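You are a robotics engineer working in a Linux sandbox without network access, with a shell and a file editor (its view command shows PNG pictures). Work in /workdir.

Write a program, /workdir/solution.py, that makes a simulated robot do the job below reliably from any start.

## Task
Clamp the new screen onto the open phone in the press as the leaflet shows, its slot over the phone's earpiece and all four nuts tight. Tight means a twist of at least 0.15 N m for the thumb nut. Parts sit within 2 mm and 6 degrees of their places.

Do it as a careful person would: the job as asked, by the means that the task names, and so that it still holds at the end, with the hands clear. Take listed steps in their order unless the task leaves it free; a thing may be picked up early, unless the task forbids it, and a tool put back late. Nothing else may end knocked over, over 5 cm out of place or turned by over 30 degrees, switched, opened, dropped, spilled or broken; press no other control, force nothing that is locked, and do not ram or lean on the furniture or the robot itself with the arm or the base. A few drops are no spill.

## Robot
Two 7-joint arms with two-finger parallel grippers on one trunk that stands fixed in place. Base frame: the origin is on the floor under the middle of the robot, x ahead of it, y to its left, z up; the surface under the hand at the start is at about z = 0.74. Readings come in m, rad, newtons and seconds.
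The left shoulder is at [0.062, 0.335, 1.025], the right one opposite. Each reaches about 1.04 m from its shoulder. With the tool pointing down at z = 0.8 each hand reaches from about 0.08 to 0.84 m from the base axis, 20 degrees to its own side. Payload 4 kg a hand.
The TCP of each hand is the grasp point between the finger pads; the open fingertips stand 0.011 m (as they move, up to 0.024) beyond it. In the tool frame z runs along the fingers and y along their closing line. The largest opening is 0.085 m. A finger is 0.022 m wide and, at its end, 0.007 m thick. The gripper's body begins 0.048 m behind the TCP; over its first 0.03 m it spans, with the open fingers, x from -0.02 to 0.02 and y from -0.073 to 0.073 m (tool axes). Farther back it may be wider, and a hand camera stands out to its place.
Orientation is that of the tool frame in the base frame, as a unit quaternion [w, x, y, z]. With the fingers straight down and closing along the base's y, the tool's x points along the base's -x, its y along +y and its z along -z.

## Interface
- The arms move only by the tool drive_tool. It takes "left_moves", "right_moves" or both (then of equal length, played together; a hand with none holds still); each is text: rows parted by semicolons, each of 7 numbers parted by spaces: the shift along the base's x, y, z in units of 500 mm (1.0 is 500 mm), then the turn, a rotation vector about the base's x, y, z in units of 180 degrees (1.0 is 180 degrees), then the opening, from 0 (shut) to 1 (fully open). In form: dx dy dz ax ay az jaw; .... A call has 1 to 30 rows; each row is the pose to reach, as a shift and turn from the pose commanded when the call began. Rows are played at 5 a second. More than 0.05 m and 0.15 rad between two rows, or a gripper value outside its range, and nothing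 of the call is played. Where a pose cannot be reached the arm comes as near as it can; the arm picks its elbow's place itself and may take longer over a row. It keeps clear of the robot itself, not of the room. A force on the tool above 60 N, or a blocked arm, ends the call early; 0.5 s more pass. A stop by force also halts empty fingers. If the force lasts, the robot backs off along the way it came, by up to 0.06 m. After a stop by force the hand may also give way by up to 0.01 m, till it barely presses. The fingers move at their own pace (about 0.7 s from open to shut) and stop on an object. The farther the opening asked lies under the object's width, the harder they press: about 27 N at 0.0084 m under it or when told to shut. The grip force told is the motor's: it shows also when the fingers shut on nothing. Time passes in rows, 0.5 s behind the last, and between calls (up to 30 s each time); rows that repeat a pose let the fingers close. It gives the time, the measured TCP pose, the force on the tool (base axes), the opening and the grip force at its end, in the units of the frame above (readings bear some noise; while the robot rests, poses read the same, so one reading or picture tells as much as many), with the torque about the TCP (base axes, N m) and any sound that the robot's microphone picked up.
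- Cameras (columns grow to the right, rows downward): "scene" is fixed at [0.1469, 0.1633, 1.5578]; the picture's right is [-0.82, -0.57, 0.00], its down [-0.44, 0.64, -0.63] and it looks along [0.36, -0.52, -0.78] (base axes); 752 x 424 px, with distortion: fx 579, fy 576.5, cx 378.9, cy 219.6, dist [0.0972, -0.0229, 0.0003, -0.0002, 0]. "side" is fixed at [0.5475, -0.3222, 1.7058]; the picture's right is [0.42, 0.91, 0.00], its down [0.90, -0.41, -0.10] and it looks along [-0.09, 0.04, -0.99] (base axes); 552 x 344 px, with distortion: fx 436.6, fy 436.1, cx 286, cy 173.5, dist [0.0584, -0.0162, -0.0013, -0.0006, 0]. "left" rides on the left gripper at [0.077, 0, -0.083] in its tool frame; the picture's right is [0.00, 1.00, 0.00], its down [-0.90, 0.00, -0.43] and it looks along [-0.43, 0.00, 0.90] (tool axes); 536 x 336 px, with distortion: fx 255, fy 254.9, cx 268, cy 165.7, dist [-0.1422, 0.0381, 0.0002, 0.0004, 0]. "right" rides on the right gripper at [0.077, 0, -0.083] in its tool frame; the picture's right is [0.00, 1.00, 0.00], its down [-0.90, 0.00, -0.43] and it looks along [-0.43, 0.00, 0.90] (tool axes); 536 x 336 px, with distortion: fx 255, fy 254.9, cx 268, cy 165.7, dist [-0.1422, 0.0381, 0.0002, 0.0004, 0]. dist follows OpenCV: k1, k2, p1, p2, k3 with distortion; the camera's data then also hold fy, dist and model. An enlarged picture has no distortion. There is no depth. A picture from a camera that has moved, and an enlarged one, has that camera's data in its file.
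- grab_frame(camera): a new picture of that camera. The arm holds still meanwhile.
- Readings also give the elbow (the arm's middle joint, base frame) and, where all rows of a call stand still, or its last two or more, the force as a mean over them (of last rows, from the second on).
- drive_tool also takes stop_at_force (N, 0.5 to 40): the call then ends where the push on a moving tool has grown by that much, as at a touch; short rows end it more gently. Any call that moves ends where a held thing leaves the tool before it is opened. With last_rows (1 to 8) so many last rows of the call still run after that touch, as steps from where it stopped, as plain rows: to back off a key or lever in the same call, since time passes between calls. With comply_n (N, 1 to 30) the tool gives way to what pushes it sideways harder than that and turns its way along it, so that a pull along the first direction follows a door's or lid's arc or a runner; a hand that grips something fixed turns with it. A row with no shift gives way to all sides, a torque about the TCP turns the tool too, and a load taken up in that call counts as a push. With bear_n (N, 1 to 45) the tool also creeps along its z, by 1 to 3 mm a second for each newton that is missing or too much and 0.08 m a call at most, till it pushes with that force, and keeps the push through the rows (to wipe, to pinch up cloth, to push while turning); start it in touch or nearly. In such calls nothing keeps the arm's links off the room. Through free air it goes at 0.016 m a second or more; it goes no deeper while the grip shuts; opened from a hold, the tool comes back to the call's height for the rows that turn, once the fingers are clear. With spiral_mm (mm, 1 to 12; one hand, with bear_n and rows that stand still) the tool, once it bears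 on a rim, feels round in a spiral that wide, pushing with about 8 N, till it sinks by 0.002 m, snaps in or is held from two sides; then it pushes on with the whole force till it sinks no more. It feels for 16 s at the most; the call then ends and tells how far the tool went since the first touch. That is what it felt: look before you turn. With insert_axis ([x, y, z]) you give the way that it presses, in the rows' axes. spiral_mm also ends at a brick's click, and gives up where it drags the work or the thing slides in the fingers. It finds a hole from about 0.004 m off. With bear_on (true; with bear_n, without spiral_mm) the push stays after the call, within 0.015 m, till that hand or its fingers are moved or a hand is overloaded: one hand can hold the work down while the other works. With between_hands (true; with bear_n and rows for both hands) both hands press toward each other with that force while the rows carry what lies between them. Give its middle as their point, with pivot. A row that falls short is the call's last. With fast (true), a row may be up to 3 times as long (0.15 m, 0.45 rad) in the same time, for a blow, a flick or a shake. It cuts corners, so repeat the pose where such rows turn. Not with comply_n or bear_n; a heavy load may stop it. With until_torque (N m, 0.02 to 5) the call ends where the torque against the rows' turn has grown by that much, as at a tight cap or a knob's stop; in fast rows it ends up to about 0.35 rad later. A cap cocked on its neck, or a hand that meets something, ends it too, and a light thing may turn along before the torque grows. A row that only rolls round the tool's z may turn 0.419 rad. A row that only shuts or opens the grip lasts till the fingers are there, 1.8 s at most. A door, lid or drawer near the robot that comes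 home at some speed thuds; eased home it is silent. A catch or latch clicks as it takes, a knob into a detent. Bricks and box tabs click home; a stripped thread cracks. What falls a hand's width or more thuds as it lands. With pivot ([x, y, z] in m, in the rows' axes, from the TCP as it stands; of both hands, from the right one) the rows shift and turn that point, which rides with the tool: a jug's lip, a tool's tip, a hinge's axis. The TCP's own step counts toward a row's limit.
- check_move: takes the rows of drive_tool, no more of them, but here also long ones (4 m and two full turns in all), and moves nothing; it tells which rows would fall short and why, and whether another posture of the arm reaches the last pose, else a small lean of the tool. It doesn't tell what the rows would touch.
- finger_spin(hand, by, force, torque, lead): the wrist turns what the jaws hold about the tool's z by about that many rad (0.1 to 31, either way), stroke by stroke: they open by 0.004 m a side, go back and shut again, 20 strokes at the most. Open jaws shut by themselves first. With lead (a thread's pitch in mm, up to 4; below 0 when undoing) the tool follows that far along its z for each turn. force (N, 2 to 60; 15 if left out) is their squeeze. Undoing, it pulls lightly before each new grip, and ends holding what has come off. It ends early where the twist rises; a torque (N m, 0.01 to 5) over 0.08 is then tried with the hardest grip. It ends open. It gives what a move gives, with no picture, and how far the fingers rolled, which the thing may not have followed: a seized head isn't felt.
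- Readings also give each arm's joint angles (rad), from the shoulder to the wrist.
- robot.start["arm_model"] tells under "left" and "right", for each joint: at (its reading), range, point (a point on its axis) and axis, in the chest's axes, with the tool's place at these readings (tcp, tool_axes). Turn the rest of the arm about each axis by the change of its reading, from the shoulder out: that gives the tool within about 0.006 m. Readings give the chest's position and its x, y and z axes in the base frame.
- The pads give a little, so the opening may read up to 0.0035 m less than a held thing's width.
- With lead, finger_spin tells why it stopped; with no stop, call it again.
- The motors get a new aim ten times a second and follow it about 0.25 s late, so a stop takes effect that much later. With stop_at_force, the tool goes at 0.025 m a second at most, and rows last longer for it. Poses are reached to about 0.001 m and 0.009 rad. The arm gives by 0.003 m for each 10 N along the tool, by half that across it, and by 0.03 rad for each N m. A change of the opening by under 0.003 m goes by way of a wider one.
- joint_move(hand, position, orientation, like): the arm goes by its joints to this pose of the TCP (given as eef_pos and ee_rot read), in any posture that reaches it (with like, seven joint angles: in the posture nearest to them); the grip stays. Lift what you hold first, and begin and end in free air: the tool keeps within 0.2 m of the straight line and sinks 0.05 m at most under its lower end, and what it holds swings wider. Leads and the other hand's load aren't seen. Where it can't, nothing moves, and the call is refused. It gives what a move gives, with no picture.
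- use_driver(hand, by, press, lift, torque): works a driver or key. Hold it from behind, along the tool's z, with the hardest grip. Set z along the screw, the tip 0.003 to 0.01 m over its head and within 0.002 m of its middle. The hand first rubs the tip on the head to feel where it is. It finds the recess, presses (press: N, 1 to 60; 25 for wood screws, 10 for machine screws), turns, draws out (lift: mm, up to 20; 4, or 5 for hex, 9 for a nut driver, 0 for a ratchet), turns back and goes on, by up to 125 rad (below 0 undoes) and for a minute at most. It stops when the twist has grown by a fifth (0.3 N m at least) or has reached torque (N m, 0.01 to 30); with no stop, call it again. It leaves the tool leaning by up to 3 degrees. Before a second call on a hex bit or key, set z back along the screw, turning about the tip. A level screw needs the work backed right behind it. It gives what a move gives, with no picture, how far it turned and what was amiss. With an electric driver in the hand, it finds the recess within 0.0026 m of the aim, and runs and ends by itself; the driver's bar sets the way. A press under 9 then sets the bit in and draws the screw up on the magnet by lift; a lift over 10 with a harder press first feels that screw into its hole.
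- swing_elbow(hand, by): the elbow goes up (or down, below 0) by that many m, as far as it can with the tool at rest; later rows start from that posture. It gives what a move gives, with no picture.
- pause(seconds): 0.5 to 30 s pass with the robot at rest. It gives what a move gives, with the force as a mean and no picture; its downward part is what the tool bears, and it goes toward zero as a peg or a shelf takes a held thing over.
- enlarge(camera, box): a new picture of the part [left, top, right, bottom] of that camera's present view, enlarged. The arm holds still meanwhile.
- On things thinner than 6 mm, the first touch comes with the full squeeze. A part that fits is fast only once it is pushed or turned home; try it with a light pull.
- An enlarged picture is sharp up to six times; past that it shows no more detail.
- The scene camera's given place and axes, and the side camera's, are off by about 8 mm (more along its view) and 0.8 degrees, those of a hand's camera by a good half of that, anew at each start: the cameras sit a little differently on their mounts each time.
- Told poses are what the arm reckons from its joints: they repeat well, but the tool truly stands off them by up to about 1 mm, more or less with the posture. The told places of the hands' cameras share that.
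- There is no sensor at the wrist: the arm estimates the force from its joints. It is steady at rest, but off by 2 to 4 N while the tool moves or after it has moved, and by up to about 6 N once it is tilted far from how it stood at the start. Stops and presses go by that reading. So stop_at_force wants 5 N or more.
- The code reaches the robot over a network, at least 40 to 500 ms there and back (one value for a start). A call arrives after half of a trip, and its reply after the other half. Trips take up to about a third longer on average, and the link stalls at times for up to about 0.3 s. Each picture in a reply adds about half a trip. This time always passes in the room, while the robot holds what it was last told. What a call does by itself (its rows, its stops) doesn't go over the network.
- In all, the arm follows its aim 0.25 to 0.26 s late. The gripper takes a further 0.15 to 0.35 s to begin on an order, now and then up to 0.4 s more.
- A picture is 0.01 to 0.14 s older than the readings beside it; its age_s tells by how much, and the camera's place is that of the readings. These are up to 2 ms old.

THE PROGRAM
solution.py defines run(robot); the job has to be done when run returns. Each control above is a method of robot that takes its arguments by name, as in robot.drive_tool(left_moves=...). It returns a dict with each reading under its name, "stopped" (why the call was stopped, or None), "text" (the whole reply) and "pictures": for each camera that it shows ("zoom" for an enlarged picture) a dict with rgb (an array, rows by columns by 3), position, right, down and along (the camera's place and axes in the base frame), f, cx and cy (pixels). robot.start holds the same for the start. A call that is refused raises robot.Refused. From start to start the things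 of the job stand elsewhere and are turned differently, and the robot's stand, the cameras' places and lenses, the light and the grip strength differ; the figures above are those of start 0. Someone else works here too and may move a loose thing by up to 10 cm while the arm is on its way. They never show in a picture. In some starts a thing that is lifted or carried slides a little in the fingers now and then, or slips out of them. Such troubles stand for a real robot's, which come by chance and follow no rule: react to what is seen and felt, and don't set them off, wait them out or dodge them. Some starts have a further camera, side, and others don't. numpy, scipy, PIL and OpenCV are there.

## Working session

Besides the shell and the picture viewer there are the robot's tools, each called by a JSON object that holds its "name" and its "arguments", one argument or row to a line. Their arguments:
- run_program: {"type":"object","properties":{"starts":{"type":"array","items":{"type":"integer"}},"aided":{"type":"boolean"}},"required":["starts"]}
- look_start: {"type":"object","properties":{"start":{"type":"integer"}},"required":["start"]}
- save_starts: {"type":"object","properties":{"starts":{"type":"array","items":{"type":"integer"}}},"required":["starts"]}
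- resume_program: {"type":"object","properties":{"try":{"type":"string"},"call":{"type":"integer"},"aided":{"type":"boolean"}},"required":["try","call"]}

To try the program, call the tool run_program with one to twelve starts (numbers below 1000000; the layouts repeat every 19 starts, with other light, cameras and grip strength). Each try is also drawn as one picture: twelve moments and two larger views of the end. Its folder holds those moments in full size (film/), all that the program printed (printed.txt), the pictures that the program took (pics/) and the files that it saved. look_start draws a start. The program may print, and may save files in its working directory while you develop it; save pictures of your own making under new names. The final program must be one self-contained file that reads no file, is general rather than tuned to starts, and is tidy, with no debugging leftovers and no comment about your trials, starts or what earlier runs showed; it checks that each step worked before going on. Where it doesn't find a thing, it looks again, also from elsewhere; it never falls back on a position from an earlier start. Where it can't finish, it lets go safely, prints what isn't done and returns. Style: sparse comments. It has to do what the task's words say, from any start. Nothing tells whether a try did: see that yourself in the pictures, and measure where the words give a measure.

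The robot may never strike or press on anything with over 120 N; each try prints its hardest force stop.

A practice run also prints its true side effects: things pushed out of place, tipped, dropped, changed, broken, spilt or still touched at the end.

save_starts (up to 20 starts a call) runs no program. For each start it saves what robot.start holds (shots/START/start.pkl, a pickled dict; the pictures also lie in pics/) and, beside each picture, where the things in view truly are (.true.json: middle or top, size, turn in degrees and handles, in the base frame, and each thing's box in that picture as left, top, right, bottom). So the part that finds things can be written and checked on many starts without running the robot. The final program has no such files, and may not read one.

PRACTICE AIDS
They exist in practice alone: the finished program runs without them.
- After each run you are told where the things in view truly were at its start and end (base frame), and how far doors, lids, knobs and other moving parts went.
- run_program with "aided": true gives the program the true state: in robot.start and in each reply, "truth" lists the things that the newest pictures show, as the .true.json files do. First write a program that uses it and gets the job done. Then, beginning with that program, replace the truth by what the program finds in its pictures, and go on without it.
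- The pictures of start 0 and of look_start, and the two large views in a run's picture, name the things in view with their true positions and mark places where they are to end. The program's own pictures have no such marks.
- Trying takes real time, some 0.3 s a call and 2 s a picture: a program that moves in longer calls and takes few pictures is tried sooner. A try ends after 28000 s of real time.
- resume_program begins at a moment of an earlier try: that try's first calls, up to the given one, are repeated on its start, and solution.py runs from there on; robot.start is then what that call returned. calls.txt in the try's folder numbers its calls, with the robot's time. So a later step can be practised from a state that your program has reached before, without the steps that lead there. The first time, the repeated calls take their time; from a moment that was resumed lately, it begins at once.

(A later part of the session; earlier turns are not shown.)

```bash
cd /workdir && ls src w && wc -l src/* && cat build.sh && cat src/a_base.py src/b_view.py src/c_models.py
```

```text
src:
a_base.py
b_view.py
c_models.py
d_find.py
e_arm.py
f_setup.py
g_grasp.py
h_job.py

w:
a.png
b.png
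base0.py
base1.py
bench.pkl
dev.py
final.py
fitparts.py
fitpress.py
full.py
k.py
lib.py
mont.py
pic.py
presspar.pkl
presspar2.pkl
quick.py
resume.py
sh.py
sum.py
t1.py
t10.py
t11.py
t12.py
t13.py
t2.py
t3.py
t4.py
t5.py
t6.py
t7.py
t8.py
t9.py
truth.py
vis0.py
x1.py
x2.py
x3.py
   79 src/a_base.py
   68 src/b_view.py
  227 src/c_models.py
  143 src/d_find.py
  226 src/e_arm.py
   87 src/f_setup.py
  141 src/g_grasp.py
  528 src/h_job.py
 1499 total
cd /workdir; cat src/[a-z]_*.py w/dev.py "$@" > solution.py; python3 -c "import ast;ast.parse(open('solution.py').read())"; wc -l solution.py
"""Clamp a new screen onto an open phone in a four-stud press, with one arm and its hand camera.

Poses are 4x4 matrices. The press frame lies on the plate's top, x toward the leaflet.
A part's frame lies in the middle of its underside, x along its length, toward the earpiece.
"""
import itertools

import cv2
import numpy as np
from scipy.ndimage import map_coordinates
from scipy.spatial.transform import Rotation

MM = 1e-3
TABLE = 0.74
PLATE_HEIGHT = 14 * MM
STUD_X, STUD_Y, STUD_TOP = 34.2 * MM, 42.25 * MM, 34 * MM
GUIDE_TOP = 8.55 * MM
MAX_OPENING = 0.085
LEAST_REACH, REACH, FULL_REACH = 0.27, 0.718, 0.732
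WRIST = 0.31
UP = np.array([0.0, 0.0, 1.0])


class Trouble(Exception):
    """A step that cannot be finished."""


def pose(p=(0, 0, 0), turn=(0, 0, 0)):
    T = np.eye(4)
    T[:3, :3] = cv2.Rodrigues(np.asarray(turn, float))[0]
    T[:3, 3] = p
    return T


def flat(x, y, z, yaw=0.0):
    return pose((x, y, z), (0, 0, yaw))


def inv(T):
    out = np.eye(4)
    out[:3, :3] = T[:3, :3].T
    out[:3, 3] = -T[:3, :3].T @ T[:3, 3]
    return out


def apply(T, P):
    return np.asarray(P) @ T[:3, :3].T + T[:3, 3]


def raised(T, dz):
    return pose((0, 0, dz)) @ T


def rotvec(R):
    return Rotation.from_matrix(R[:3, :3]).as_rotvec()


def yaw_of(T):
    return np.arctan2(-T[0, 1], T[1, 1])


def tilt_of(T):
    return np.arccos(min(1.0, abs(T[2, 2])))


def unit(v):
    return v / (np.linalg.norm(v, axis=-1, keepdims=True) + 1e-12)


def ramp(x, low, high):
    return np.clip((x - low) / (high - low), 0, 1)


def fingertip(opening):
    """How far the fingertips stand beyond the TCP; they swing on parallel links."""
    return np.sqrt(0.05715 ** 2 - (0.03706 - (MAX_OPENING - opening) / 2) ** 2) - 0.0327


DOWN = pose(turn=(0, np.pi, 0))


class View:
    """A picture with its camera; tool is the TCP's pose if the camera rides on the hand."""

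    def __init__(self, picture, tool=None, opening=None, mount=np.eye(4)):
        self.rgb = np.ascontiguousarray(picture["rgb"])
        self.size = np.array(self.rgb.shape[1::-1])
        u, _, vt = np.linalg.svd(np.array([picture[k] for k in ("right", "down", "along")], float).T)
        self.told = pose(picture["position"])
        self.told[:3, :3] = u @ vt
        self.T = self.told @ mount
        self.f = np.array([picture["f"], picture.get("fy", picture["f"])], float)
        self.c = np.array([picture["cx"], picture["cy"]], float) - 0.5
        self.dist = np.array(picture.get("dist", np.zeros(5)), float)
        self.level = colours(self.rgb[::2, ::2])[1]
        self.free = np.ones(self.rgb.shape[:2], np.uint8)
        self.tool = tool
        if tool is not None:
            self.hide_fingers(opening)

    def hide_fingers(self, opening):
        half, tip = opening / 2, fingertip(opening)
        pad = [(0.0115, half - 0.0005, tip), (0.0115, half + 0.008, tip), (0.0115, half + 0.014, tip - 0.012),
               (0.0115, half - 0.0005, tip - 0.038), (0.0115, half + 0.014, tip - 0.038)]
        link = [(0.019, half + 0.006, tip - 0.03), (0.016, half + 0.027, tip - 0.03), (0.02, 0.075, -0.05),
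                (0.02, half + 0.002, tip - 0.045), (0.02, 0.012, -0.047)]
        body = [(0.02, 0.0, -0.046), (0.02, 0.075, -0.046), (0.02, 0.0, -0.06)]
        for side, corners in itertools.product((-1, 1), (pad, link, body)):
            P = np.vstack([np.array(corners) * [sx, side, 1] for sx in (-1, 1)])
            uv = np.round(self.project(apply(self.tool, P))).astype(np.int32)
            cv2.fillConvexPoly(self.free, cv2.convexHull(uv), 0)

    def project(self, P):
        v = (np.asarray(P) - self.T[:3, 3]) @ self.T[:3, :3]
        xy = v[..., :2] / np.maximum(v[..., 2:], 1e-3)
        if self.dist.any():
            x, y = xy[..., 0], xy[..., 1]
            k1, k2, p1, p2 = self.dist[:4]
            r2 = np.minimum(x * x + y * y, 3.0)
            k = 1 + k1 * r2 + k2 * r2 * r2
            xy = np.stack([x * k + 2 * p1 * x * y + p2 * (r2 + 2 * x * x),
                           y * k + p1 * (r2 + 2 * y * y) + 2 * p2 * x * y], -1)
        return np.clip(xy * self.f + self.c, -1e4, 1e4)

    def sees(self, uv, border=2):
        inside = ((uv >= border) & (uv < self.size - 1 - border)).all(-1)
        at = np.clip(np.round(uv), 0, self.size - 1).astype(int)
        return inside & (self.free[at[..., 1], at[..., 0]] > 0)

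    def scale(self, point):
        """Pixels per metre at a point."""
        return self.f[0] / np.linalg.norm(point - self.T[:3, 3])


class Map:
    """A view's colour classes laid flat on the xy plane of a frame; rows run along x, columns along y."""

    def __init__(self, view, frame, low, high, cell):
        self.frame, self.cell = frame, cell
        self.x, self.y = np.meshgrid(np.arange(low[0], high[0], cell), np.arange(low[1], high[1], cell), indexing="ij")
        points = apply(frame, np.stack([self.x, self.y, 0 * self.x], -1))
        uv = view.project(points).astype(np.float32)
        blur = max(0.3, 0.4 * cell * view.scale(points.mean((0, 1))))
        smooth = cv2.GaussianBlur(view.rgb.astype(np.float32), (0, 0), blur)
        self.seen = view.sees(uv)
        rgb = cv2.remap(smooth, uv[..., 0], uv[..., 1], cv2.INTER_LINEAR) * self.seen[..., None]
        self.classes = {name: c.astype(np.float32) for name, c in colours(rgb, view.level)[0].items()}


def colours(rgb, level=None):
    """Soft colour classes, each from 0 to 1, and the brightness of the blue mat that they are scaled by."""
    h, s, v = cv2.split(cv2.cvtColor(rgb.astype(np.float32) / 255, cv2.COLOR_RGB2HSV))

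    def hue(middle, width):
        return ramp(np.abs((h - middle + 180) % 360 - 180), width + 5, width)

    blue = hue(197, 17) * ramp(s, 0.3, 0.45)
    level = level or (np.median(v[blue > 0.5]) if (blue > 0.5).sum() > 200 else np.percentile(v, 75) + 1e-3)
    lit, glare = ramp(v, 0.03, 0.08), ramp(v / level, 1.55, 1.75) * ramp(s, 0.45, 0.3)
    return {"blue": blue,
            "orange": hue(22, 8) * ramp(s, 0.35, 0.55) * lit,
            "red": hue(-4, 15) * ramp(s, 0.25, 0.4) * lit,
            "green": hue(150, 22) * ramp(s, 0.15, 0.3) * lit,
            "gold": np.maximum(hue(45, 13) * np.maximum(ramp(s, 0.42, 0.6), ramp(v / level, 1.4, 1.6)) * lit, glare),
            "dark": ramp(v / level, 0.8, 0.45) * lit,
            "pale": ramp(s, 0.4, 0.25) * ramp(v / level, 0.6, 1.0)}, level


def box(x, y, x0, x1, y0, y1, radius=0.0):
    """Signed distance to a rounded rectangle."""
    qx = np.abs(x - (x0 + x1) / 2) - (x1 - x0) / 2 + radius
    qy = np.abs(y - (y0 + y1) / 2) - (y1 - y0) / 2 + radius
    return np.hypot(np.maximum(qx, 0), np.maximum(qy, 0)) + np.minimum(np.maximum(qx, qy), 0) - radius


def band(distance, low, high):
    return (distance > low) & (distance < high)


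# Edge samples are rows of: point (mm), tangent, outward direction, the normals of the two faces
# that meet there, and the colour change to expect on the way out (zero for any change).
BRIGHTER, DARKER, ANY = (0.34, 0.33, 0.33), (-0.34, -0.33, -0.33), (0, 0, 0)
REDDER, GREENER, LESS_RED, LESS_ORANGE = (1, 0, 0), (0, 1, 0), (-0.8, 0.4, 0.4), (-0.7, 0, 0.7)


def samples(point, tangent, out, face_a, face_b, change):
    columns = [np.broadcast_to(np.array(c, float), (len(point), 3)) for c in (point, tangent, out, face_a, face_b, change)]
    return np.stack(columns, 1)


def contour(x0, x1, y0, y1, radius=2.0, step=2.5):
    """Points and outward normals around a rounded rectangle."""
    middle, core = np.array([x0 + x1, y0 + y1]) / 2, np.array([x1 - x0, y1 - y0]) / 2 - radius
    points, normals = [], []
    for axis, side in itertools.product((0, 1), (-1, 1)):
        normal, along = side * np.eye(2)[axis], np.eye(2)[1 - axis]
        count = int(2 * core[1 - axis] / step)
        for t in (np.arange(count) + 0.5) / max(count, 1) * 2 - 1:
            points.append(middle + normal * (core[axis] + radius) + along * t * core[1 - axis])
            normals.append(normal)
    count = 4 * int(np.pi / 2 * radius / step + 0.2)
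    for angle in (np.arange(count) + 0.5) / max(count, 1) * 2 * np.pi:
        normal = np.array([np.cos(angle), np.sin(angle)])
        points.append(middle + np.sign(normal) * core + radius * normal)
        normals.append(normal)
    return np.array(points), np.array(normals)


def ring(x, y, radius, step):
    return contour(x - radius, x + radius, y - radius, y + radius, radius, step)


def printed(outline, z, change):
    """An edge in a top face."""
    point, out = np.c_[outline[0], np.full(len(outline[0]), z)], np.c_[outline[1], np.zeros(len(outline[1]))]
    return samples(point, np.cross(UP, out), out, UP, -UP, change)


def rim(outline, z, face, change):
    """An edge between a wall and the top (face 1) or the underside (face -1)."""
    edges = printed(outline, z, change)
    edges[:, 3], edges[:, 4] = face * UP, edges[:, 2]
    return edges


def guide_edges():
    profile = np.array([(0, 0), (5, 0), (5, 8.55), (1.8, 8.55), (0, 7.05)])
    rows = []
    for inner, low, high, axes in ((29.55, 48.65, 61.65, [0, 1, 2]), (61.7, 16.5, 29.5, [1, 0, 2])):
        corners = np.c_[np.zeros(5), profile + (inner, 0)]
        sides = np.roll(corners, -1, 0) - corners
        faces = unit(np.cross(sides, (1, 0, 0)))
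        block = []
        for i, corner in enumerate(corners):
            along = corner + np.outer(np.linspace(low + 2, high - 2, 8), (1, 0, 0))
            block.append(samples(along, (1, 0, 0), faces[i - 1] + faces[i], faces[i - 1], faces[i], BRIGHTER))
            for x, end in ((low, (-1, 0, 0)), (high, (1, 0, 0))):
                across = corner + (x, 0, 0) + np.outer((0.3, 0.5, 0.7), sides[i])
                if np.linalg.norm(sides[i]) > 3:
                    block.append(samples(across, unit(sides[i]), faces[i] + end, faces[i], end, BRIGHTER))
        for sx, sy in itertools.product((-1, 1), (-1, 1)):
            mirrored = np.vstack(block)
            mirrored[:, :5] = mirrored[:, :5][..., axes] * (sx, sy, 1)
            rows.append(mirrored)
    return np.vstack(rows)


class Kind:
    """A kind of thing, given in mm.

    face is the height of its colour pattern; pattern(x, y) lists (colour, where it is, where it is not).
    period is its symmetry about z, and tops are (outline, height) of what a finger could land on.
    A loose part also has its count, the height it usually lies at, the width it is gripped at, and
    the fingertips' possible heights over its underside and shifts from its middle, best first.
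    """

    def __init__(self, name, size, face, period, edges, pattern, tops, count=0, rest=0, width=0, grips=(), shifts=()):
        self.name, self.period, self.pattern, self.count = name, period, pattern, count
        self.size, self.face, self.rest, self.width, self.grips, self.shifts = (
            np.array(value) * MM for value in (size, face, rest, width, grips, shifts))
        self.tops = np.vstack([printed(outline, z, ANY)[:, 0] for outline, z in tops]) * MM
        self.edges = np.vstack(edges)
        self.edges[:, 0] *= MM

    def corners(self, T, margin=0.0):
        x, y, z = self.size / (2, 2, 1) + (margin, margin, 0)
        return apply(T, list(itertools.product((-x, x), (-y, y), (0, z))))


def press_pattern(x, y):
    plate = box(x, y, -77.7, 77.7, -61.75, 61.75, 6)
    guides = np.minimum(box(abs(x), abs(y), 48.6, 61.6, 29.5, 34.5), box(abs(x), abs(y), 61.7, 66.7, 16.5, 29.5))
    return [("blue", band(plate, 5, 13), band(plate, -20, -1)), ("dark", guides < 1, band(guides, 5, 12))]


def pad_pattern(x, y):
    body = box(x, y, -61, 61, -29, 29, 7.7)
    return [("orange", band(body, -12, 0), band(body, 0, 8))]


BATTERY, SHIELD, CHIP = (-40.8, 16.7, -17.7, 22.06), (24.9, 44.4, -0.16, 20.0), (26.35, 40.76, -19.84, -3.26)
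BOARDS = (-55.1, -44.3, -22.1, 22.1), (20.35, 55.2, -23.2, 23.2)
DISPLAY, SLOT = (-48.2, 45.8, -24.4, 24.4), (51.4, 53.4, -7.3, 7.3)


def phone_pattern(x, y):
    battery, shield, chip = (box(x, y, *b) < 0 for b in (BATTERY, SHIELD, CHIP))
    boards = ((box(x, y, *BOARDS[0]) < 0) | (box(x, y, *BOARDS[1]) < 0)) & ~shield & ~chip
    body = box(x, y, -61, 61, -29, 29, 7)
    return [("green", boards, battery | shield | band(body, -3, 4)), ("dark", battery | chip, shield | band(body, -4, 0))]


def screen_pattern(x, y):
    display = box(x, y, *DISPLAY)
    bezel = (box(x, y, -59.65, 59.65, -27.5, 27.5, 6) < 0) & (display > 0)
    return [("dark", band(display, -8, 0), bezel), ("pale", bezel, band(display, -8, 0))]


def bar_pattern(x, y):
    body = np.minimum(box(x, y, -33, 33, -9, 9), np.hypot(abs(x) - 42.2, y) - 10.6)
    return [("red", body < 0, band(body, 1, 8))]


def nut_pattern(x, y):
    r = np.hypot(x, y)
    return [("gold", band(r, 4.5, 11.5), band(r, 14, 20) | (r < 2.5))]


def wheel_pattern(x, y):
    return [("gold", box(x, y, -2, 2, -7, 7) < 0, band(np.hypot(x, y), 17, 21))]


def nut_edges(T):
    """The edges of the nut's knurled disc and of the hub under it, moved by T."""
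    rows = [rim(ring(0, 0, 12.33, 1.5), z, face, ANY) for z, face in ((13, 1), (4, -1))]
    for radius, z, face, change in ((12.33, 13, 1, ANY), (3.36, 13, 1, REDDER), (12.33, 4, -1, ANY), (6.9, 0, -1, ANY),
                                    (4.4, 0, -1, REDDER)):
        rows.append(printed(ring(0, 0, radius, 0.3 + radius / 20), z, change))
        rows[-1][:, 3:5] = face * UP, 0 * UP
    edges = np.vstack(rows)
    edges[:, :5] = edges[:, :5] @ T[:3, :3].T
    edges[:, 0] += T[:3, 3]
    return [edges]


def bar_edges():
    rows = []
    for side in (-1, 1):
        points, normals = ring(side * 42.2, 0, 10.55, 1.2)
        outer = side * normals[:, 0] > -0.5
        flank = np.c_[np.linspace(-30, 30, 24), np.full(24, side * 9.0)], np.tile((0.0, side), (24, 1))
        rows += [printed((points[outer], normals[outer]), 12, LESS_RED), printed(flank, 12, LESS_RED),
                 printed(ring(side * 42.2, 0, 3.33, 1.0), 12, REDDER)]
    return rows


def press_tops():
    tops = [(contour(-77.7, 77.7, -61.75, 61.75, 5.8, 1), 0)]
    for sx, sy in itertools.product((-1, 1), (-1, 1)):
        tops.append((ring(sx * STUD_X / MM, sy * STUD_Y / MM, 3, 1), STUD_TOP / MM))
        for x0, x1, y0, y1 in ((48.6, 61.6, 29.5, 34.5), (61.7, 66.7, 16.5, 29.5)):
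            tops.append((contour(*sorted((sx * x0, sx * x1)), *sorted((sy * y0, sy * y1)), 0.1, 1), 8.55))
    return tops


CASE = contour(-61, 61, -29, 29, 7.7)
PRESS = Kind("press", (155.4, 123.5, 0), 4, np.pi,
             [guide_edges(), rim(contour(-77.7, 77.7, -61.75, 61.75, 5.8, 4), 0, 1, (-1, 0, 0))], press_pattern,
             press_tops())
PAD = Kind("pad", (122, 58, 4), 4, np.pi, [rim(CASE, 4, 1, LESS_ORANGE), rim(CASE, 0, -1, LESS_ORANGE)], pad_pattern,
           [(CASE, 4)], count=1, rest=-1, width=58, grips=(-1, 0.5), shifts=(0, 5, -5, 10, -10))
PHONE = Kind("phone", (122, 58, 8.7), 7.2, 2 * np.pi,
             [printed(contour(*b), 7.2, change) for b, change in
              ((BATTERY, BRIGHTER), (SHIELD, DARKER), (CHIP, GREENER), (BOARDS[0], REDDER), (BOARDS[1], REDDER))],
             phone_pattern, [(CASE, 8.7)],
             count=1, rest=-12, width=58, grips=(1.5, 3, 4.5), shifts=(0, 5, -5, 10, -10, 14, -14))
SCREEN = Kind("screen", (119.3, 55, 2.3), 2.3, 2 * np.pi,
              [printed(outline, 2.3, BRIGHTER) for outline in
               (contour(*DISPLAY, 1.0), contour(*SLOT, 1.0, 0.6), ring(52.4, -14.5, 2.1, 0.7))],
              screen_pattern, [(contour(-59.65, 59.65, -27.5, 27.5, 6), 2.3)],
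              count=1, rest=-1, width=55, grips=(-1.5, 0.3), shifts=(0, 5, -5))
BAR = Kind("bar", (105.6, 21.2, 12), 12, np.pi, bar_edges(), bar_pattern,
           [(outline, 12) for outline in (contour(-42, 42, -9, 9), ring(-42.2, 0, 10.6, 1), ring(42.2, 0, 10.6, 1))],
           count=2, rest=-12, width=18, grips=(2, 4.5, 7), shifts=(0, 6, -6, 12, -12, 18, -18))
NUT = Kind("nut", (24.6, 24.6, 13), 13, 0, nut_edges(pose()), nut_pattern, [(ring(0, 0, 12.3, 1), 13)],
           count=4, rest=-12, width=24.4, grips=(2.5, 5, 7.5), shifts=(0, 2, -2, 4, -4))
PARTS = PAD, PHONE, SCREEN, BAR, NUT

# A fallen nut may lie hub up, or stand on its edge with the hub toward x. DISC is the height of its disc's middle.
HUB_UP = Kind("nut", (24.6, 24.6, 13), 10, 0, nut_edges(pose((0, 0, 13), (np.pi, 0, 0))), nut_pattern,
              [(ring(0, 0, 12.3, 1), 13)], rest=-12, width=24.4, grips=(2.5, 5), shifts=(0, 2, -2, 4, -4))
ON_EDGE = Kind("nut", (17, 24.6, 24.6), 12.3, 2 * np.pi, nut_edges(pose((8.5, 0, 12.3), (0, -np.pi / 2, 0))),
               wheel_pattern, [(contour(-4.5, 8.5, -12.3, 12.3), 24.6)], rest=-12, width=24.4, grips=(8,), shifts=(0, 4, -4))
DISC = {NUT: 8.5 * MM, HUB_UP: 4.5 * MM, ON_EDGE: 12.3 * MM}
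```

```bash
cd /workdir && cat src/d_find.py src/e_arm.py
```

```text
def match(chart, kind, count=1):
    """The best places of a kind's pattern in a map, as (score, pose)."""
    n = int((np.hypot(*kind.size[:2]) / 2 + 10 * MM) / chart.cell)
    u, v = np.mgrid[-n:n + 1, -n:n + 1] * chart.cell / MM
    best = np.full(chart.seen.shape, -1.0, np.float32)
    turned = np.zeros_like(best)
    for yaw in np.arange(0, kind.period or 1e-3, np.radians(5)):
        c, s = np.cos(yaw), np.sin(yaw)
        layers = kind.pattern(c * u + s * v, c * v - s * u)
        score = sum(cv2.filter2D(chart.classes[name], -1, (on / on.sum() - off / off.sum()).astype(np.float32),
                                 borderType=cv2.BORDER_CONSTANT) for name, on, off in layers) / len(layers)
        turned[score > best] = yaw
        best = np.maximum(best, score)
    peaks = []
    for _ in range(count):
        i, j = np.unravel_index(best.argmax(), best.shape)
        peaks.append((float(best[i, j]), chart.frame @ flat(chart.x[i, j], chart.y[i, j], -kind.face, turned[i, j])))
        cv2.circle(best, (int(j), int(i)), int(0.8 * kind.size[1] / chart.cell), -1.0, -1)
    return peaks


def likeness(view, kind, T):
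    """How well the colours at T fit the kind's pattern, marked down where too little of it shows."""
    half = kind.size[:2] / 2 + 8 * MM
    chart = Map(view, T @ pose((0, 0, kind.face)), -half, half, MM)
    scores = []
    for name, on, off in kind.pattern(chart.x / MM, chart.y / MM):
        inside, outside = (chart.classes[name][zone & chart.seen].sum() / max((zone & chart.seen).sum(), 1)
                           for zone in (on, off))
        scores.append((inside - outside) * ramp(chart.seen[on].mean(), 0.45, 0.75))
    return np.mean(scores)


def find_edges(view, kind, T, span):
    """Looks across each visible model edge. Gives the edges, what was found, the normals and which are real."""
    edges = kind.edges
    toward = apply(inv(T), view.T[:3, 3]) - edges[:, 0]
    edges = edges[((edges[:, 3] * toward).sum(1) > 0) != ((edges[:, 4] * toward).sum(1) > 0)]
    edges = edges[view.sees(view.project(apply(T, edges[:, 0])), 3)]
    point, change = edges[:, 0], edges[:, 5]
    uv, ahead, out = (view.project(apply(T, point + 1e-4 * d)) for d in (0, edges[:, 1], edges[:, 2]))
    normal = unit(ahead - uv)[:, ::-1] * (1, -1)
    normal *= np.sign(((out - uv) * normal).sum(1, keepdims=True))
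    scale = view.scale(T[:3, 3])
    stride = max(0.5, 0.1 * MM * scale)
    n = int(max(1.5, span * scale) / stride) + 2
    offsets = np.arange(-n, n + 1) * stride
    if not hasattr(view, "smooth"):
        view.smooth = cv2.split(cv2.GaussianBlur(view.rgb.astype(np.float32), (0, 0), 1.4 * stride))
    at = uv[:, None] + offsets[:, None] * normal[:, None]
    profile = np.stack([map_coordinates(c, [at[..., 1], at[..., 0]], order=1, mode="nearest") for c in view.smooth], -1)
    step = profile[:, 2:] - profile[:, :-2]
    response = np.where(change.any(1, keepdims=True), (step * change[:, None]).sum(2), np.linalg.norm(step, axis=2) / 1.7)
    k, rows = response[:, 1:-1].argmax(1) + 1, np.arange(len(point))
    before, peak, after = response[rows, k - 1], response[rows, k], response[rows, k + 1]
    shift = offsets[k + 1] + 0.5 * stride * (before - after) / np.minimum(before - 2 * peak + after, -1e-6)
    return edges, uv + shift[:, None] * normal, normal, (peak > 3.5) & (peak >= before) & (peak >= after)


def fit(kind, views, T, slack, spans=(4, 2.5, 1.5, 0.8, 0.6), seen=None):
    """Fits a kind's edges to views, starting from T, which is trusted to slack (mm and degrees, own axes).

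    Gives the pose and the share of edges that agree with it, lengthwise or crosswise, whichever is less.
    Where seen tells the pose that each view's camera alone sees, the camera's seat on the hand is
    fitted too, and given as a third result.
    """
    sigma = np.r_[np.array(slack[:3]) * MM, np.radians(slack[3:]), ([8 * MM] * 3 + [0.015] * 3) * bool(seen)]

    def state(x):
        for view in views if seen else ():
            view.T = view.told @ pose(x[6:9], x[9:])
        return T @ pose(x[:3], x[3:6])

    def residuals(x):
        now = state(x)
        return np.concatenate([((view.project(apply(now, edges[ok, 0])) - uv[ok]) * normal[ok]).sum(1) / pixel
                               for view, pixel, (edges, uv, normal, ok) in zip(views, pixels, found)])

    x = np.zeros(len(sigma))
    pixels = [max(1.0, 0.25 * MM * view.scale(T[:3, 3])) for view in views]
    for turn, span in enumerate(spans):
        now = state(x)
        found = [find_edges(view, kind, view.T @ seen[i] if seen and not turn else now, span * MM)
                 for i, view in enumerate(views)]
        edges, real = (np.concatenate([f[i] for f in found]) for i in (0, 3))
        if real.sum() < 15:
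            return (T, 0.0) + (np.eye(4),) * bool(seen)
        for _ in range(3):
            r = residuals(x)
            J = np.stack([(residuals(x + d) - r) / 1e-6 for d in 1e-6 * np.eye(len(x))], 1) * sigma
            weight = 1 / (1 + (r / max(0.3, 3 * np.median(np.abs(r)))) ** 2)
            x -= sigma * np.linalg.solve(J.T @ (J * weight[:, None]) + np.eye(len(x)), J.T @ (weight * r) + x / sigma)
    real[real] = np.abs(residuals(x)) < 1.0
    crosswise = np.abs(edges[:, 1, 1]) > 0.7
    agree = min(real[group].sum() / max(group.sum(), 12) for group in (crosswise, ~crosswise))
    return (state(x), agree) + ((pose(x[6:9], x[9:]),) if seen else ())


def refit(kind, view, T, slack):
    """A fit from a good guess, which looks wider only if the nearest edges don't agree."""
    near = fit(kind, [view], T, slack, (1.5, 1.5, 0.8, 0.6))
    return near if near[1] > 0.85 else max(near, fit(kind, [view], T, slack), key=lambda found: found[1])


def levelled(kind, T):
    """T without a tilt that is too small to be real; a nut always counts as lying level."""
    if kind not in DISC and tilt_of(T) > np.radians(3):
        return T
    middle = DISC.get(kind, 0) * UP
    return flat(*apply(T, middle) - middle, yaw_of(T))


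def recognise(view, kind, T, plate, expected):
    """How surely a part lies near T, and its pose: at its usual height if that fits about as well as any."""
    count = 2 if kind is SCREEN else 12 if kind is ON_EDGE else 1
    guesses = [T @ flat(0, 0, 0, 2 * np.pi * k / count) for k in range(count)]
    T, agree = max((fit(kind, [view], guess, (4, 4, 4, 2, 2, 4)) for guess in guesses), key=lambda found: found[1])
    if agree < 0.3:
        return 0.0, T
    eye, face, rest = view.T[:3, 3], apply(T, (0, 0, kind.face)), plate + kind.rest
    x, y, _ = eye + (face - eye) * (rest + kind.face - eye[2]) / (face[2] - eye[2])
    resting = fit(kind, [view], flat(x, y, rest, yaw_of(T)), (3, 3, 0.01, 0.01, 0.01, 3), (2, 1, 0.6))
    if resting[1] > agree - 0.1 or T[2, 3] < plate - PLATE_HEIGHT - 0.002:
        T, agree = resting[0], max(agree, resting[1])
    return agree * max(likeness(view, kind, T), 0.6 * (expected and agree > 0.75)), levelled(kind, T)


def identify_nut(view, middle):
    """How the nut with its disc near that point lies, seen from close by: (agreement, kind, pose)."""
    around = np.arange(12) * np.pi / 6
    guesses = ([(NUT, (0, 0, 0), 0), (NUT, (0, 0, 0), -0.003), (HUB_UP, (0, 0, 0), 0), (HUB_UP, (0, 0, 0), -0.004)]
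               + [(NUT, (0.4 * np.cos(a), 0.4 * np.sin(a), 0), 0) for a in around[::2]]
               + [(ON_EDGE, (0, 0, a), 0) for a in around])
    best = 0.0, None, None
    for kind, turn, lift in guesses:
        guess = pose(middle + lift * UP, turn) @ pose(-DISC[kind] * UP)
        T, agree = fit(kind, [view], guess, (3, 3, 3, 3, 3, 10), (4, 2.5, 1.5, 1.5, 0.8, 0.6))
        best = (agree, kind, T) if agree > best[0] + 0.03 else best
        if best[0] > 0.85:
            break
    return best


def hand_hull(opening):
    """Outer points of the fingers (the first eight), the gripper's body and the camera, in the tool frame."""
    half, tip = opening / 2, fingertip(opening)
    points = [(0.011, half + 0.008, tip), (-0.011, half + 0.008, tip), (0.017, half + 0.028, tip - 0.035),
              (-0.017, half + 0.028, tip - 0.035), (0.02, 0.06 + 0.3 * half, -0.06), (-0.02, 0.06 + 0.3 * half, -0.06),
              (0.105, 0.02, -0.078), (0.075, 0.02, -0.066), (0.092, 0.047, -0.122), (-0.06, 0.022, -0.075)]
    return np.array([(x, side * y, z) for x, y, z in points for side in (-1, 1)])


class Bench:
    """The press, the wall on its right, the leaflet leaning behind it and the box to the left of that."""

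    def __init__(self, frame):
        self.frame = frame
        self.wall, self.leaflet, self.left = -0.243, 0.115, 0.255

    def at(self, x, y, z, yaw=0.0):
        return self.frame @ flat(x, y, z, yaw)

    def height(self, T):
        return T[2, 3] - self.frame[2, 3]

    def clearance(self, points):
        x, y, z = apply(inv(self.frame), points).T
        z = z + PLATE_HEIGHT
        leaflet = 0.777 * (self.leaflet - x) + 0.63 * z
        crate = np.max([self.leaflet - 0.01 - x, self.left + 0.015 - y, z - 0.08], axis=0)
        return np.min([y - self.wall, leaflet, crate], axis=0)


class Arm:
    def __init__(self, robot, side):
        start = robot.start
        self.robot, self.side, self.reply = robot, side, start
        self.model = {k: np.array(v) for k, v in start["arm_model"][side].items()}
        self.chest = pose(start["chest position"])
        self.chest[:3, :3] = np.array(start["chest axes"]).T
        self.shoulder = apply(self.chest, self.model["point"][1])
        self.aim, self.jaw = self.tool, min(self.opening, MAX_OPENING)
        self.lens = View(start["pictures"][side])
        self.camera, self.mount = inv(self.tool) @ self.lens.told, np.eye(4)
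        self.bench, self.load = None, np.zeros((0, 3))

    def read(self, name):
        return np.array(self.reply[self.side + "_" + name])

    @property
    def tool(self):
        return pose(self.read("eef_pos"), Rotation.from_quat(np.roll(self.read("ee_rot"), -1)).as_rotvec())

    @property
    def opening(self):
        return float(self.read("opening"))

    @property
    def tips(self):
        """The height of the fingertips' lowest corner."""
        return apply(self.tool, hand_hull(self.opening)[:4])[:, 2].min()

    @property
    def lowest(self):
        """The height of the lowest corner of the fingertips and their load."""
        return apply(self.tool, self.load)[:, 2].min(initial=self.tips)

    @property
    def grips(self):
        return self.read("grasp_force") > 5

    def heading(self, point):
        return np.arctan2(*(point - self.shoulder)[1::-1])

    def stretch(self, T):
        return np.linalg.norm(apply(T, (0, 0, -WRIST)) - self.shoulder)

    def forward(self, joints):
        """The tool's pose, and each joint's point and axis."""
        T, points, axes = self.chest, [], []
        for point, axis, angle in zip(self.model["point"], unit(self.model["axis"]), joints - self.model["at"]):
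            points.append(apply(T, point))
            axes.append(T[:3, :3] @ axis)
            T = T @ pose(point, axis * angle) @ pose(-point)
        tool = pose(self.model["tcp"])
        tool[:3, :3] = self.model["tool_axes"].T
        return T @ tool, np.array(points), np.array(axes)

    def solve(self, T, swing):
        """Joint angles for T with the elbow up, and swung inward by that angle."""
        sign = np.sign(self.model["axis"][0][2])
        heading = self.heading(apply(T, (0, 0, -WRIST))) - yaw_of(self.chest)
        roll = (yaw_of(T) - yaw_of(self.chest) - heading) % (2 * np.pi) - np.pi
        joints = np.array([sign * heading + swing, 0.7, swing, 1.4, 0, 1.0, sign * roll])
        for _ in range(40):
            now, points, axes = self.forward(joints)
            error = np.r_[T[:3, 3] - now[:3, 3], 0.3 * rotvec(T @ inv(now))]
            if np.abs(error).max() < 1e-4:
                joints[6] = (joints[6] + np.pi) % (2 * np.pi) - np.pi
                return joints
            J = np.r_[np.cross(axes, now[:3, 3] - points).T, 0.3 * axes.T] * (np.arange(7) != 2)
            change = J.T @ np.linalg.solve(J @ J.T + 1e-5 * np.eye(6), error)
            joints += change * min(1, 0.3 / np.abs(change).max())
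            joints[3] = max(joints[3], 0.05)
        return None

    def margins(self, joints, opening=None):
        """The room from hand, load, wrist and elbow to the bench's surroundings, and their lowest height."""
        tool, points, _ = self.forward(joints)
        hull = apply(tool, np.vstack([hand_hull(opening or self.jaw), self.load]))
        if self.bench is None:
            return 1.0, hull[:, 2].min()
        links = apply(inv(self.bench.frame), points[[3, 5]])[:, 1] - self.bench.wall - (0.11, 0.06)
        return min(self.bench.clearance(hull).min(), links.min()), hull[:, 2].min()

    def posture(self, T, swings=(0.3, 0.6, 0.9, 0.0, 1.2)):
        """Joint angles for T within the joints' ranges and with the elbow off the wall, or None."""
        if self.stretch(T) > FULL_REACH:
            return None
        low, high = self.model["range"].T
        for swing in swings:
            joints = self.solve(T, swing)
            if joints is None or (joints < low + 0.07).any() or (joints > high - 0.07).any():
                continue
            elbow = self.forward(joints)[1][3]
            if self.bench is None or apply(inv(self.bench.frame), elbow)[1] > self.bench.wall + 0.13:
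                return joints
        return None

    def within_reach(self, T, pivot, reach=REACH - 0.005):
        """T, leaning about the pivot toward the shoulder as far as the arm needs."""
        axis = unit(np.cross(UP, self.shoulder - pivot))
        for lean in np.radians(np.arange(46)):
            leaning = pose(pivot, axis * lean) @ pose(-pivot) @ T
            if self.stretch(leaning) < reach:
                break
        return leaning

    def route(self, goal):
        """Postures that lead to the goal, if any; with a detour where the direct way sags or nears the wall."""
        start = self.read("joint angles")
        middle = (start + goal) / 2
        enough = np.min([self.margins(start), self.margins(goal), (0.015, TABLE + 0.09)], axis=0)
        detours = sorted(itertools.product((0, 0.2, -0.2, 0.45, -0.45, 0.8, -0.8), (0, 0.02, 0.05, 0.12, 0.25)),
                         key=lambda d: abs(d[0]) + 3 * d[1])
        best = np.inf, None
        for turn, lift in detours:
            route = [middle + np.r_[turn, -lift * np.sign(middle[1]), np.zeros(5)], goal][not (turn or lift):]
            path = np.vstack([np.linspace(a, b, 9) for a, b in zip([start] + route, route)])
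            lack = (enough - np.min([self.margins(joints) for joints in path], axis=0)).max()
            best = min(best, (lack, route), key=lambda option: option[0])
            if lack < 0.002:
                break
        return best[1] if best[0] < 0.015 else []

    def travel(self, T):
        """Goes to T by the joints. False if there is no clear way or the arm was stopped."""
        goal = self.posture(T)
        route = [] if goal is None else self.route(goal)
        for joints in route:
            P = T if joints is goal else self.forward(joints)[0]
            rotation = np.roll(Rotation.from_matrix(P[:3, :3]).as_quat(), 1)
            try:
                self.reply = self.robot.joint_move(hand=self.side, position=P[:3, 3].tolist(),
                                                   orientation=rotation.tolist(), like=joints.tolist())
            except self.robot.Refused:
                log(" REFUSED", _tb.format_exc()[-300:])
                return False
            self.aim = self.tool if self.reply["stopped"] else P
            if self.reply["stopped"]:
                log(" STOPPED", self.reply["stopped"])
                return False
        log(" NOWAY", goal, T) if not route else None
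        return bool(route)

    def drive(self, poses, **options):
        """Plays one row for each pose. False if the call was stopped."""
        start = self.aim
        rows = [np.r_[(P[:3, 3] - start[:3, 3]) / 0.5, rotvec(P @ inv(start)) / np.pi, self.jaw / MAX_OPENING]
                for P in poses]
        text = ";".join(" ".join("%.6f" % value for value in row) for row in rows)
        self.reply = self.robot.drive_tool(**{self.side + "_moves": text}, **options)
        stop = self.reply["stopped"] or ""
        self.aim = self.tool if stop or "bear_n" in options else poses[-1]
        if "row's line" in stop:
            way = unit(poses[-1][:3, 3] - start[:3, 3])
            self.aim = pose(start[:3, 3] + way * (way @ (self.tool - start)[:3, 3]), rotvec(poses[-1]))
        return not stop

    def go(self, T, step=0.02, hold=0, **options):
        shift, turn = (T - self.aim)[:3, 3], rotvec(T @ inv(self.aim))
        count = int(np.clip(np.ceil(max(np.linalg.norm(shift) / step, np.linalg.norm(turn) / 0.1)), 1, 30 - hold))
        base = pose(turn=rotvec(self.aim))
        poses = [pose(self.aim[:3, 3] + shift * t, turn * t) @ base for t in np.arange(1, count + 1) / count]
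        return self.drive(poses + [T] * hold, **options)

    def set_jaw(self, opening, hold=1):
        self.jaw = float(np.clip(opening, 0, MAX_OPENING))
        return self.go(self.aim, hold=hold)

    def settle(self, T, arm_length=0.0, tolerance=0.5 * MM):
        """Goes to T, and approaches it anew while the joints' play leaves the tool too far off."""
        done = self.go(T, hold=1)
        for angle in (0, 3, 1.5, 4.5, 0.7):
            error = np.linalg.norm((self.tool - T)[:2, 3]) + arm_length * abs(rotvec(self.tool @ inv(T))[2])
            if not done or error < tolerance:
                break
            aside = pose(T[:3, 3] + np.array([np.cos(angle), np.sin(angle), 2]) * 2 * MM, (0, 0, 0.03 * np.cos(angle)))
            done = self.drive([aside @ pose(turn=rotvec(T))] * 2 + [T] * 2)
        return done

    def feel_down(self, distance, force=6.0, step=1.2 * MM):
        """Lowers the tool until it touches. True if it did."""
        return not self.go(raised(self.aim, -distance), step, stop_at_force=force)

    def look(self, points=None):
        """The hand camera's picture, enlarged to take in the points."""
        if points is None:
            picture = self.robot.grab_frame(camera=self.side)["pictures"][self.side]
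        else:
            self.lens.T = self.tool @ self.camera @ self.mount
            uv, size = self.lens.project(points), self.lens.size
            half = size / 2 * np.clip(((np.ptp(uv, axis=0) + 16) / size).max(), 0.2, 0.98)
            middle = np.clip((uv.min(0) + uv.max(0)) / 2, half, size - half)
            corners = [int(v) for v in np.r_[middle - half, middle + half]]
            picture = self.robot.enlarge(camera=self.side, box=corners)["pictures"]["zoom"]
        return View(picture, self.tool, self.opening, self.mount)
```

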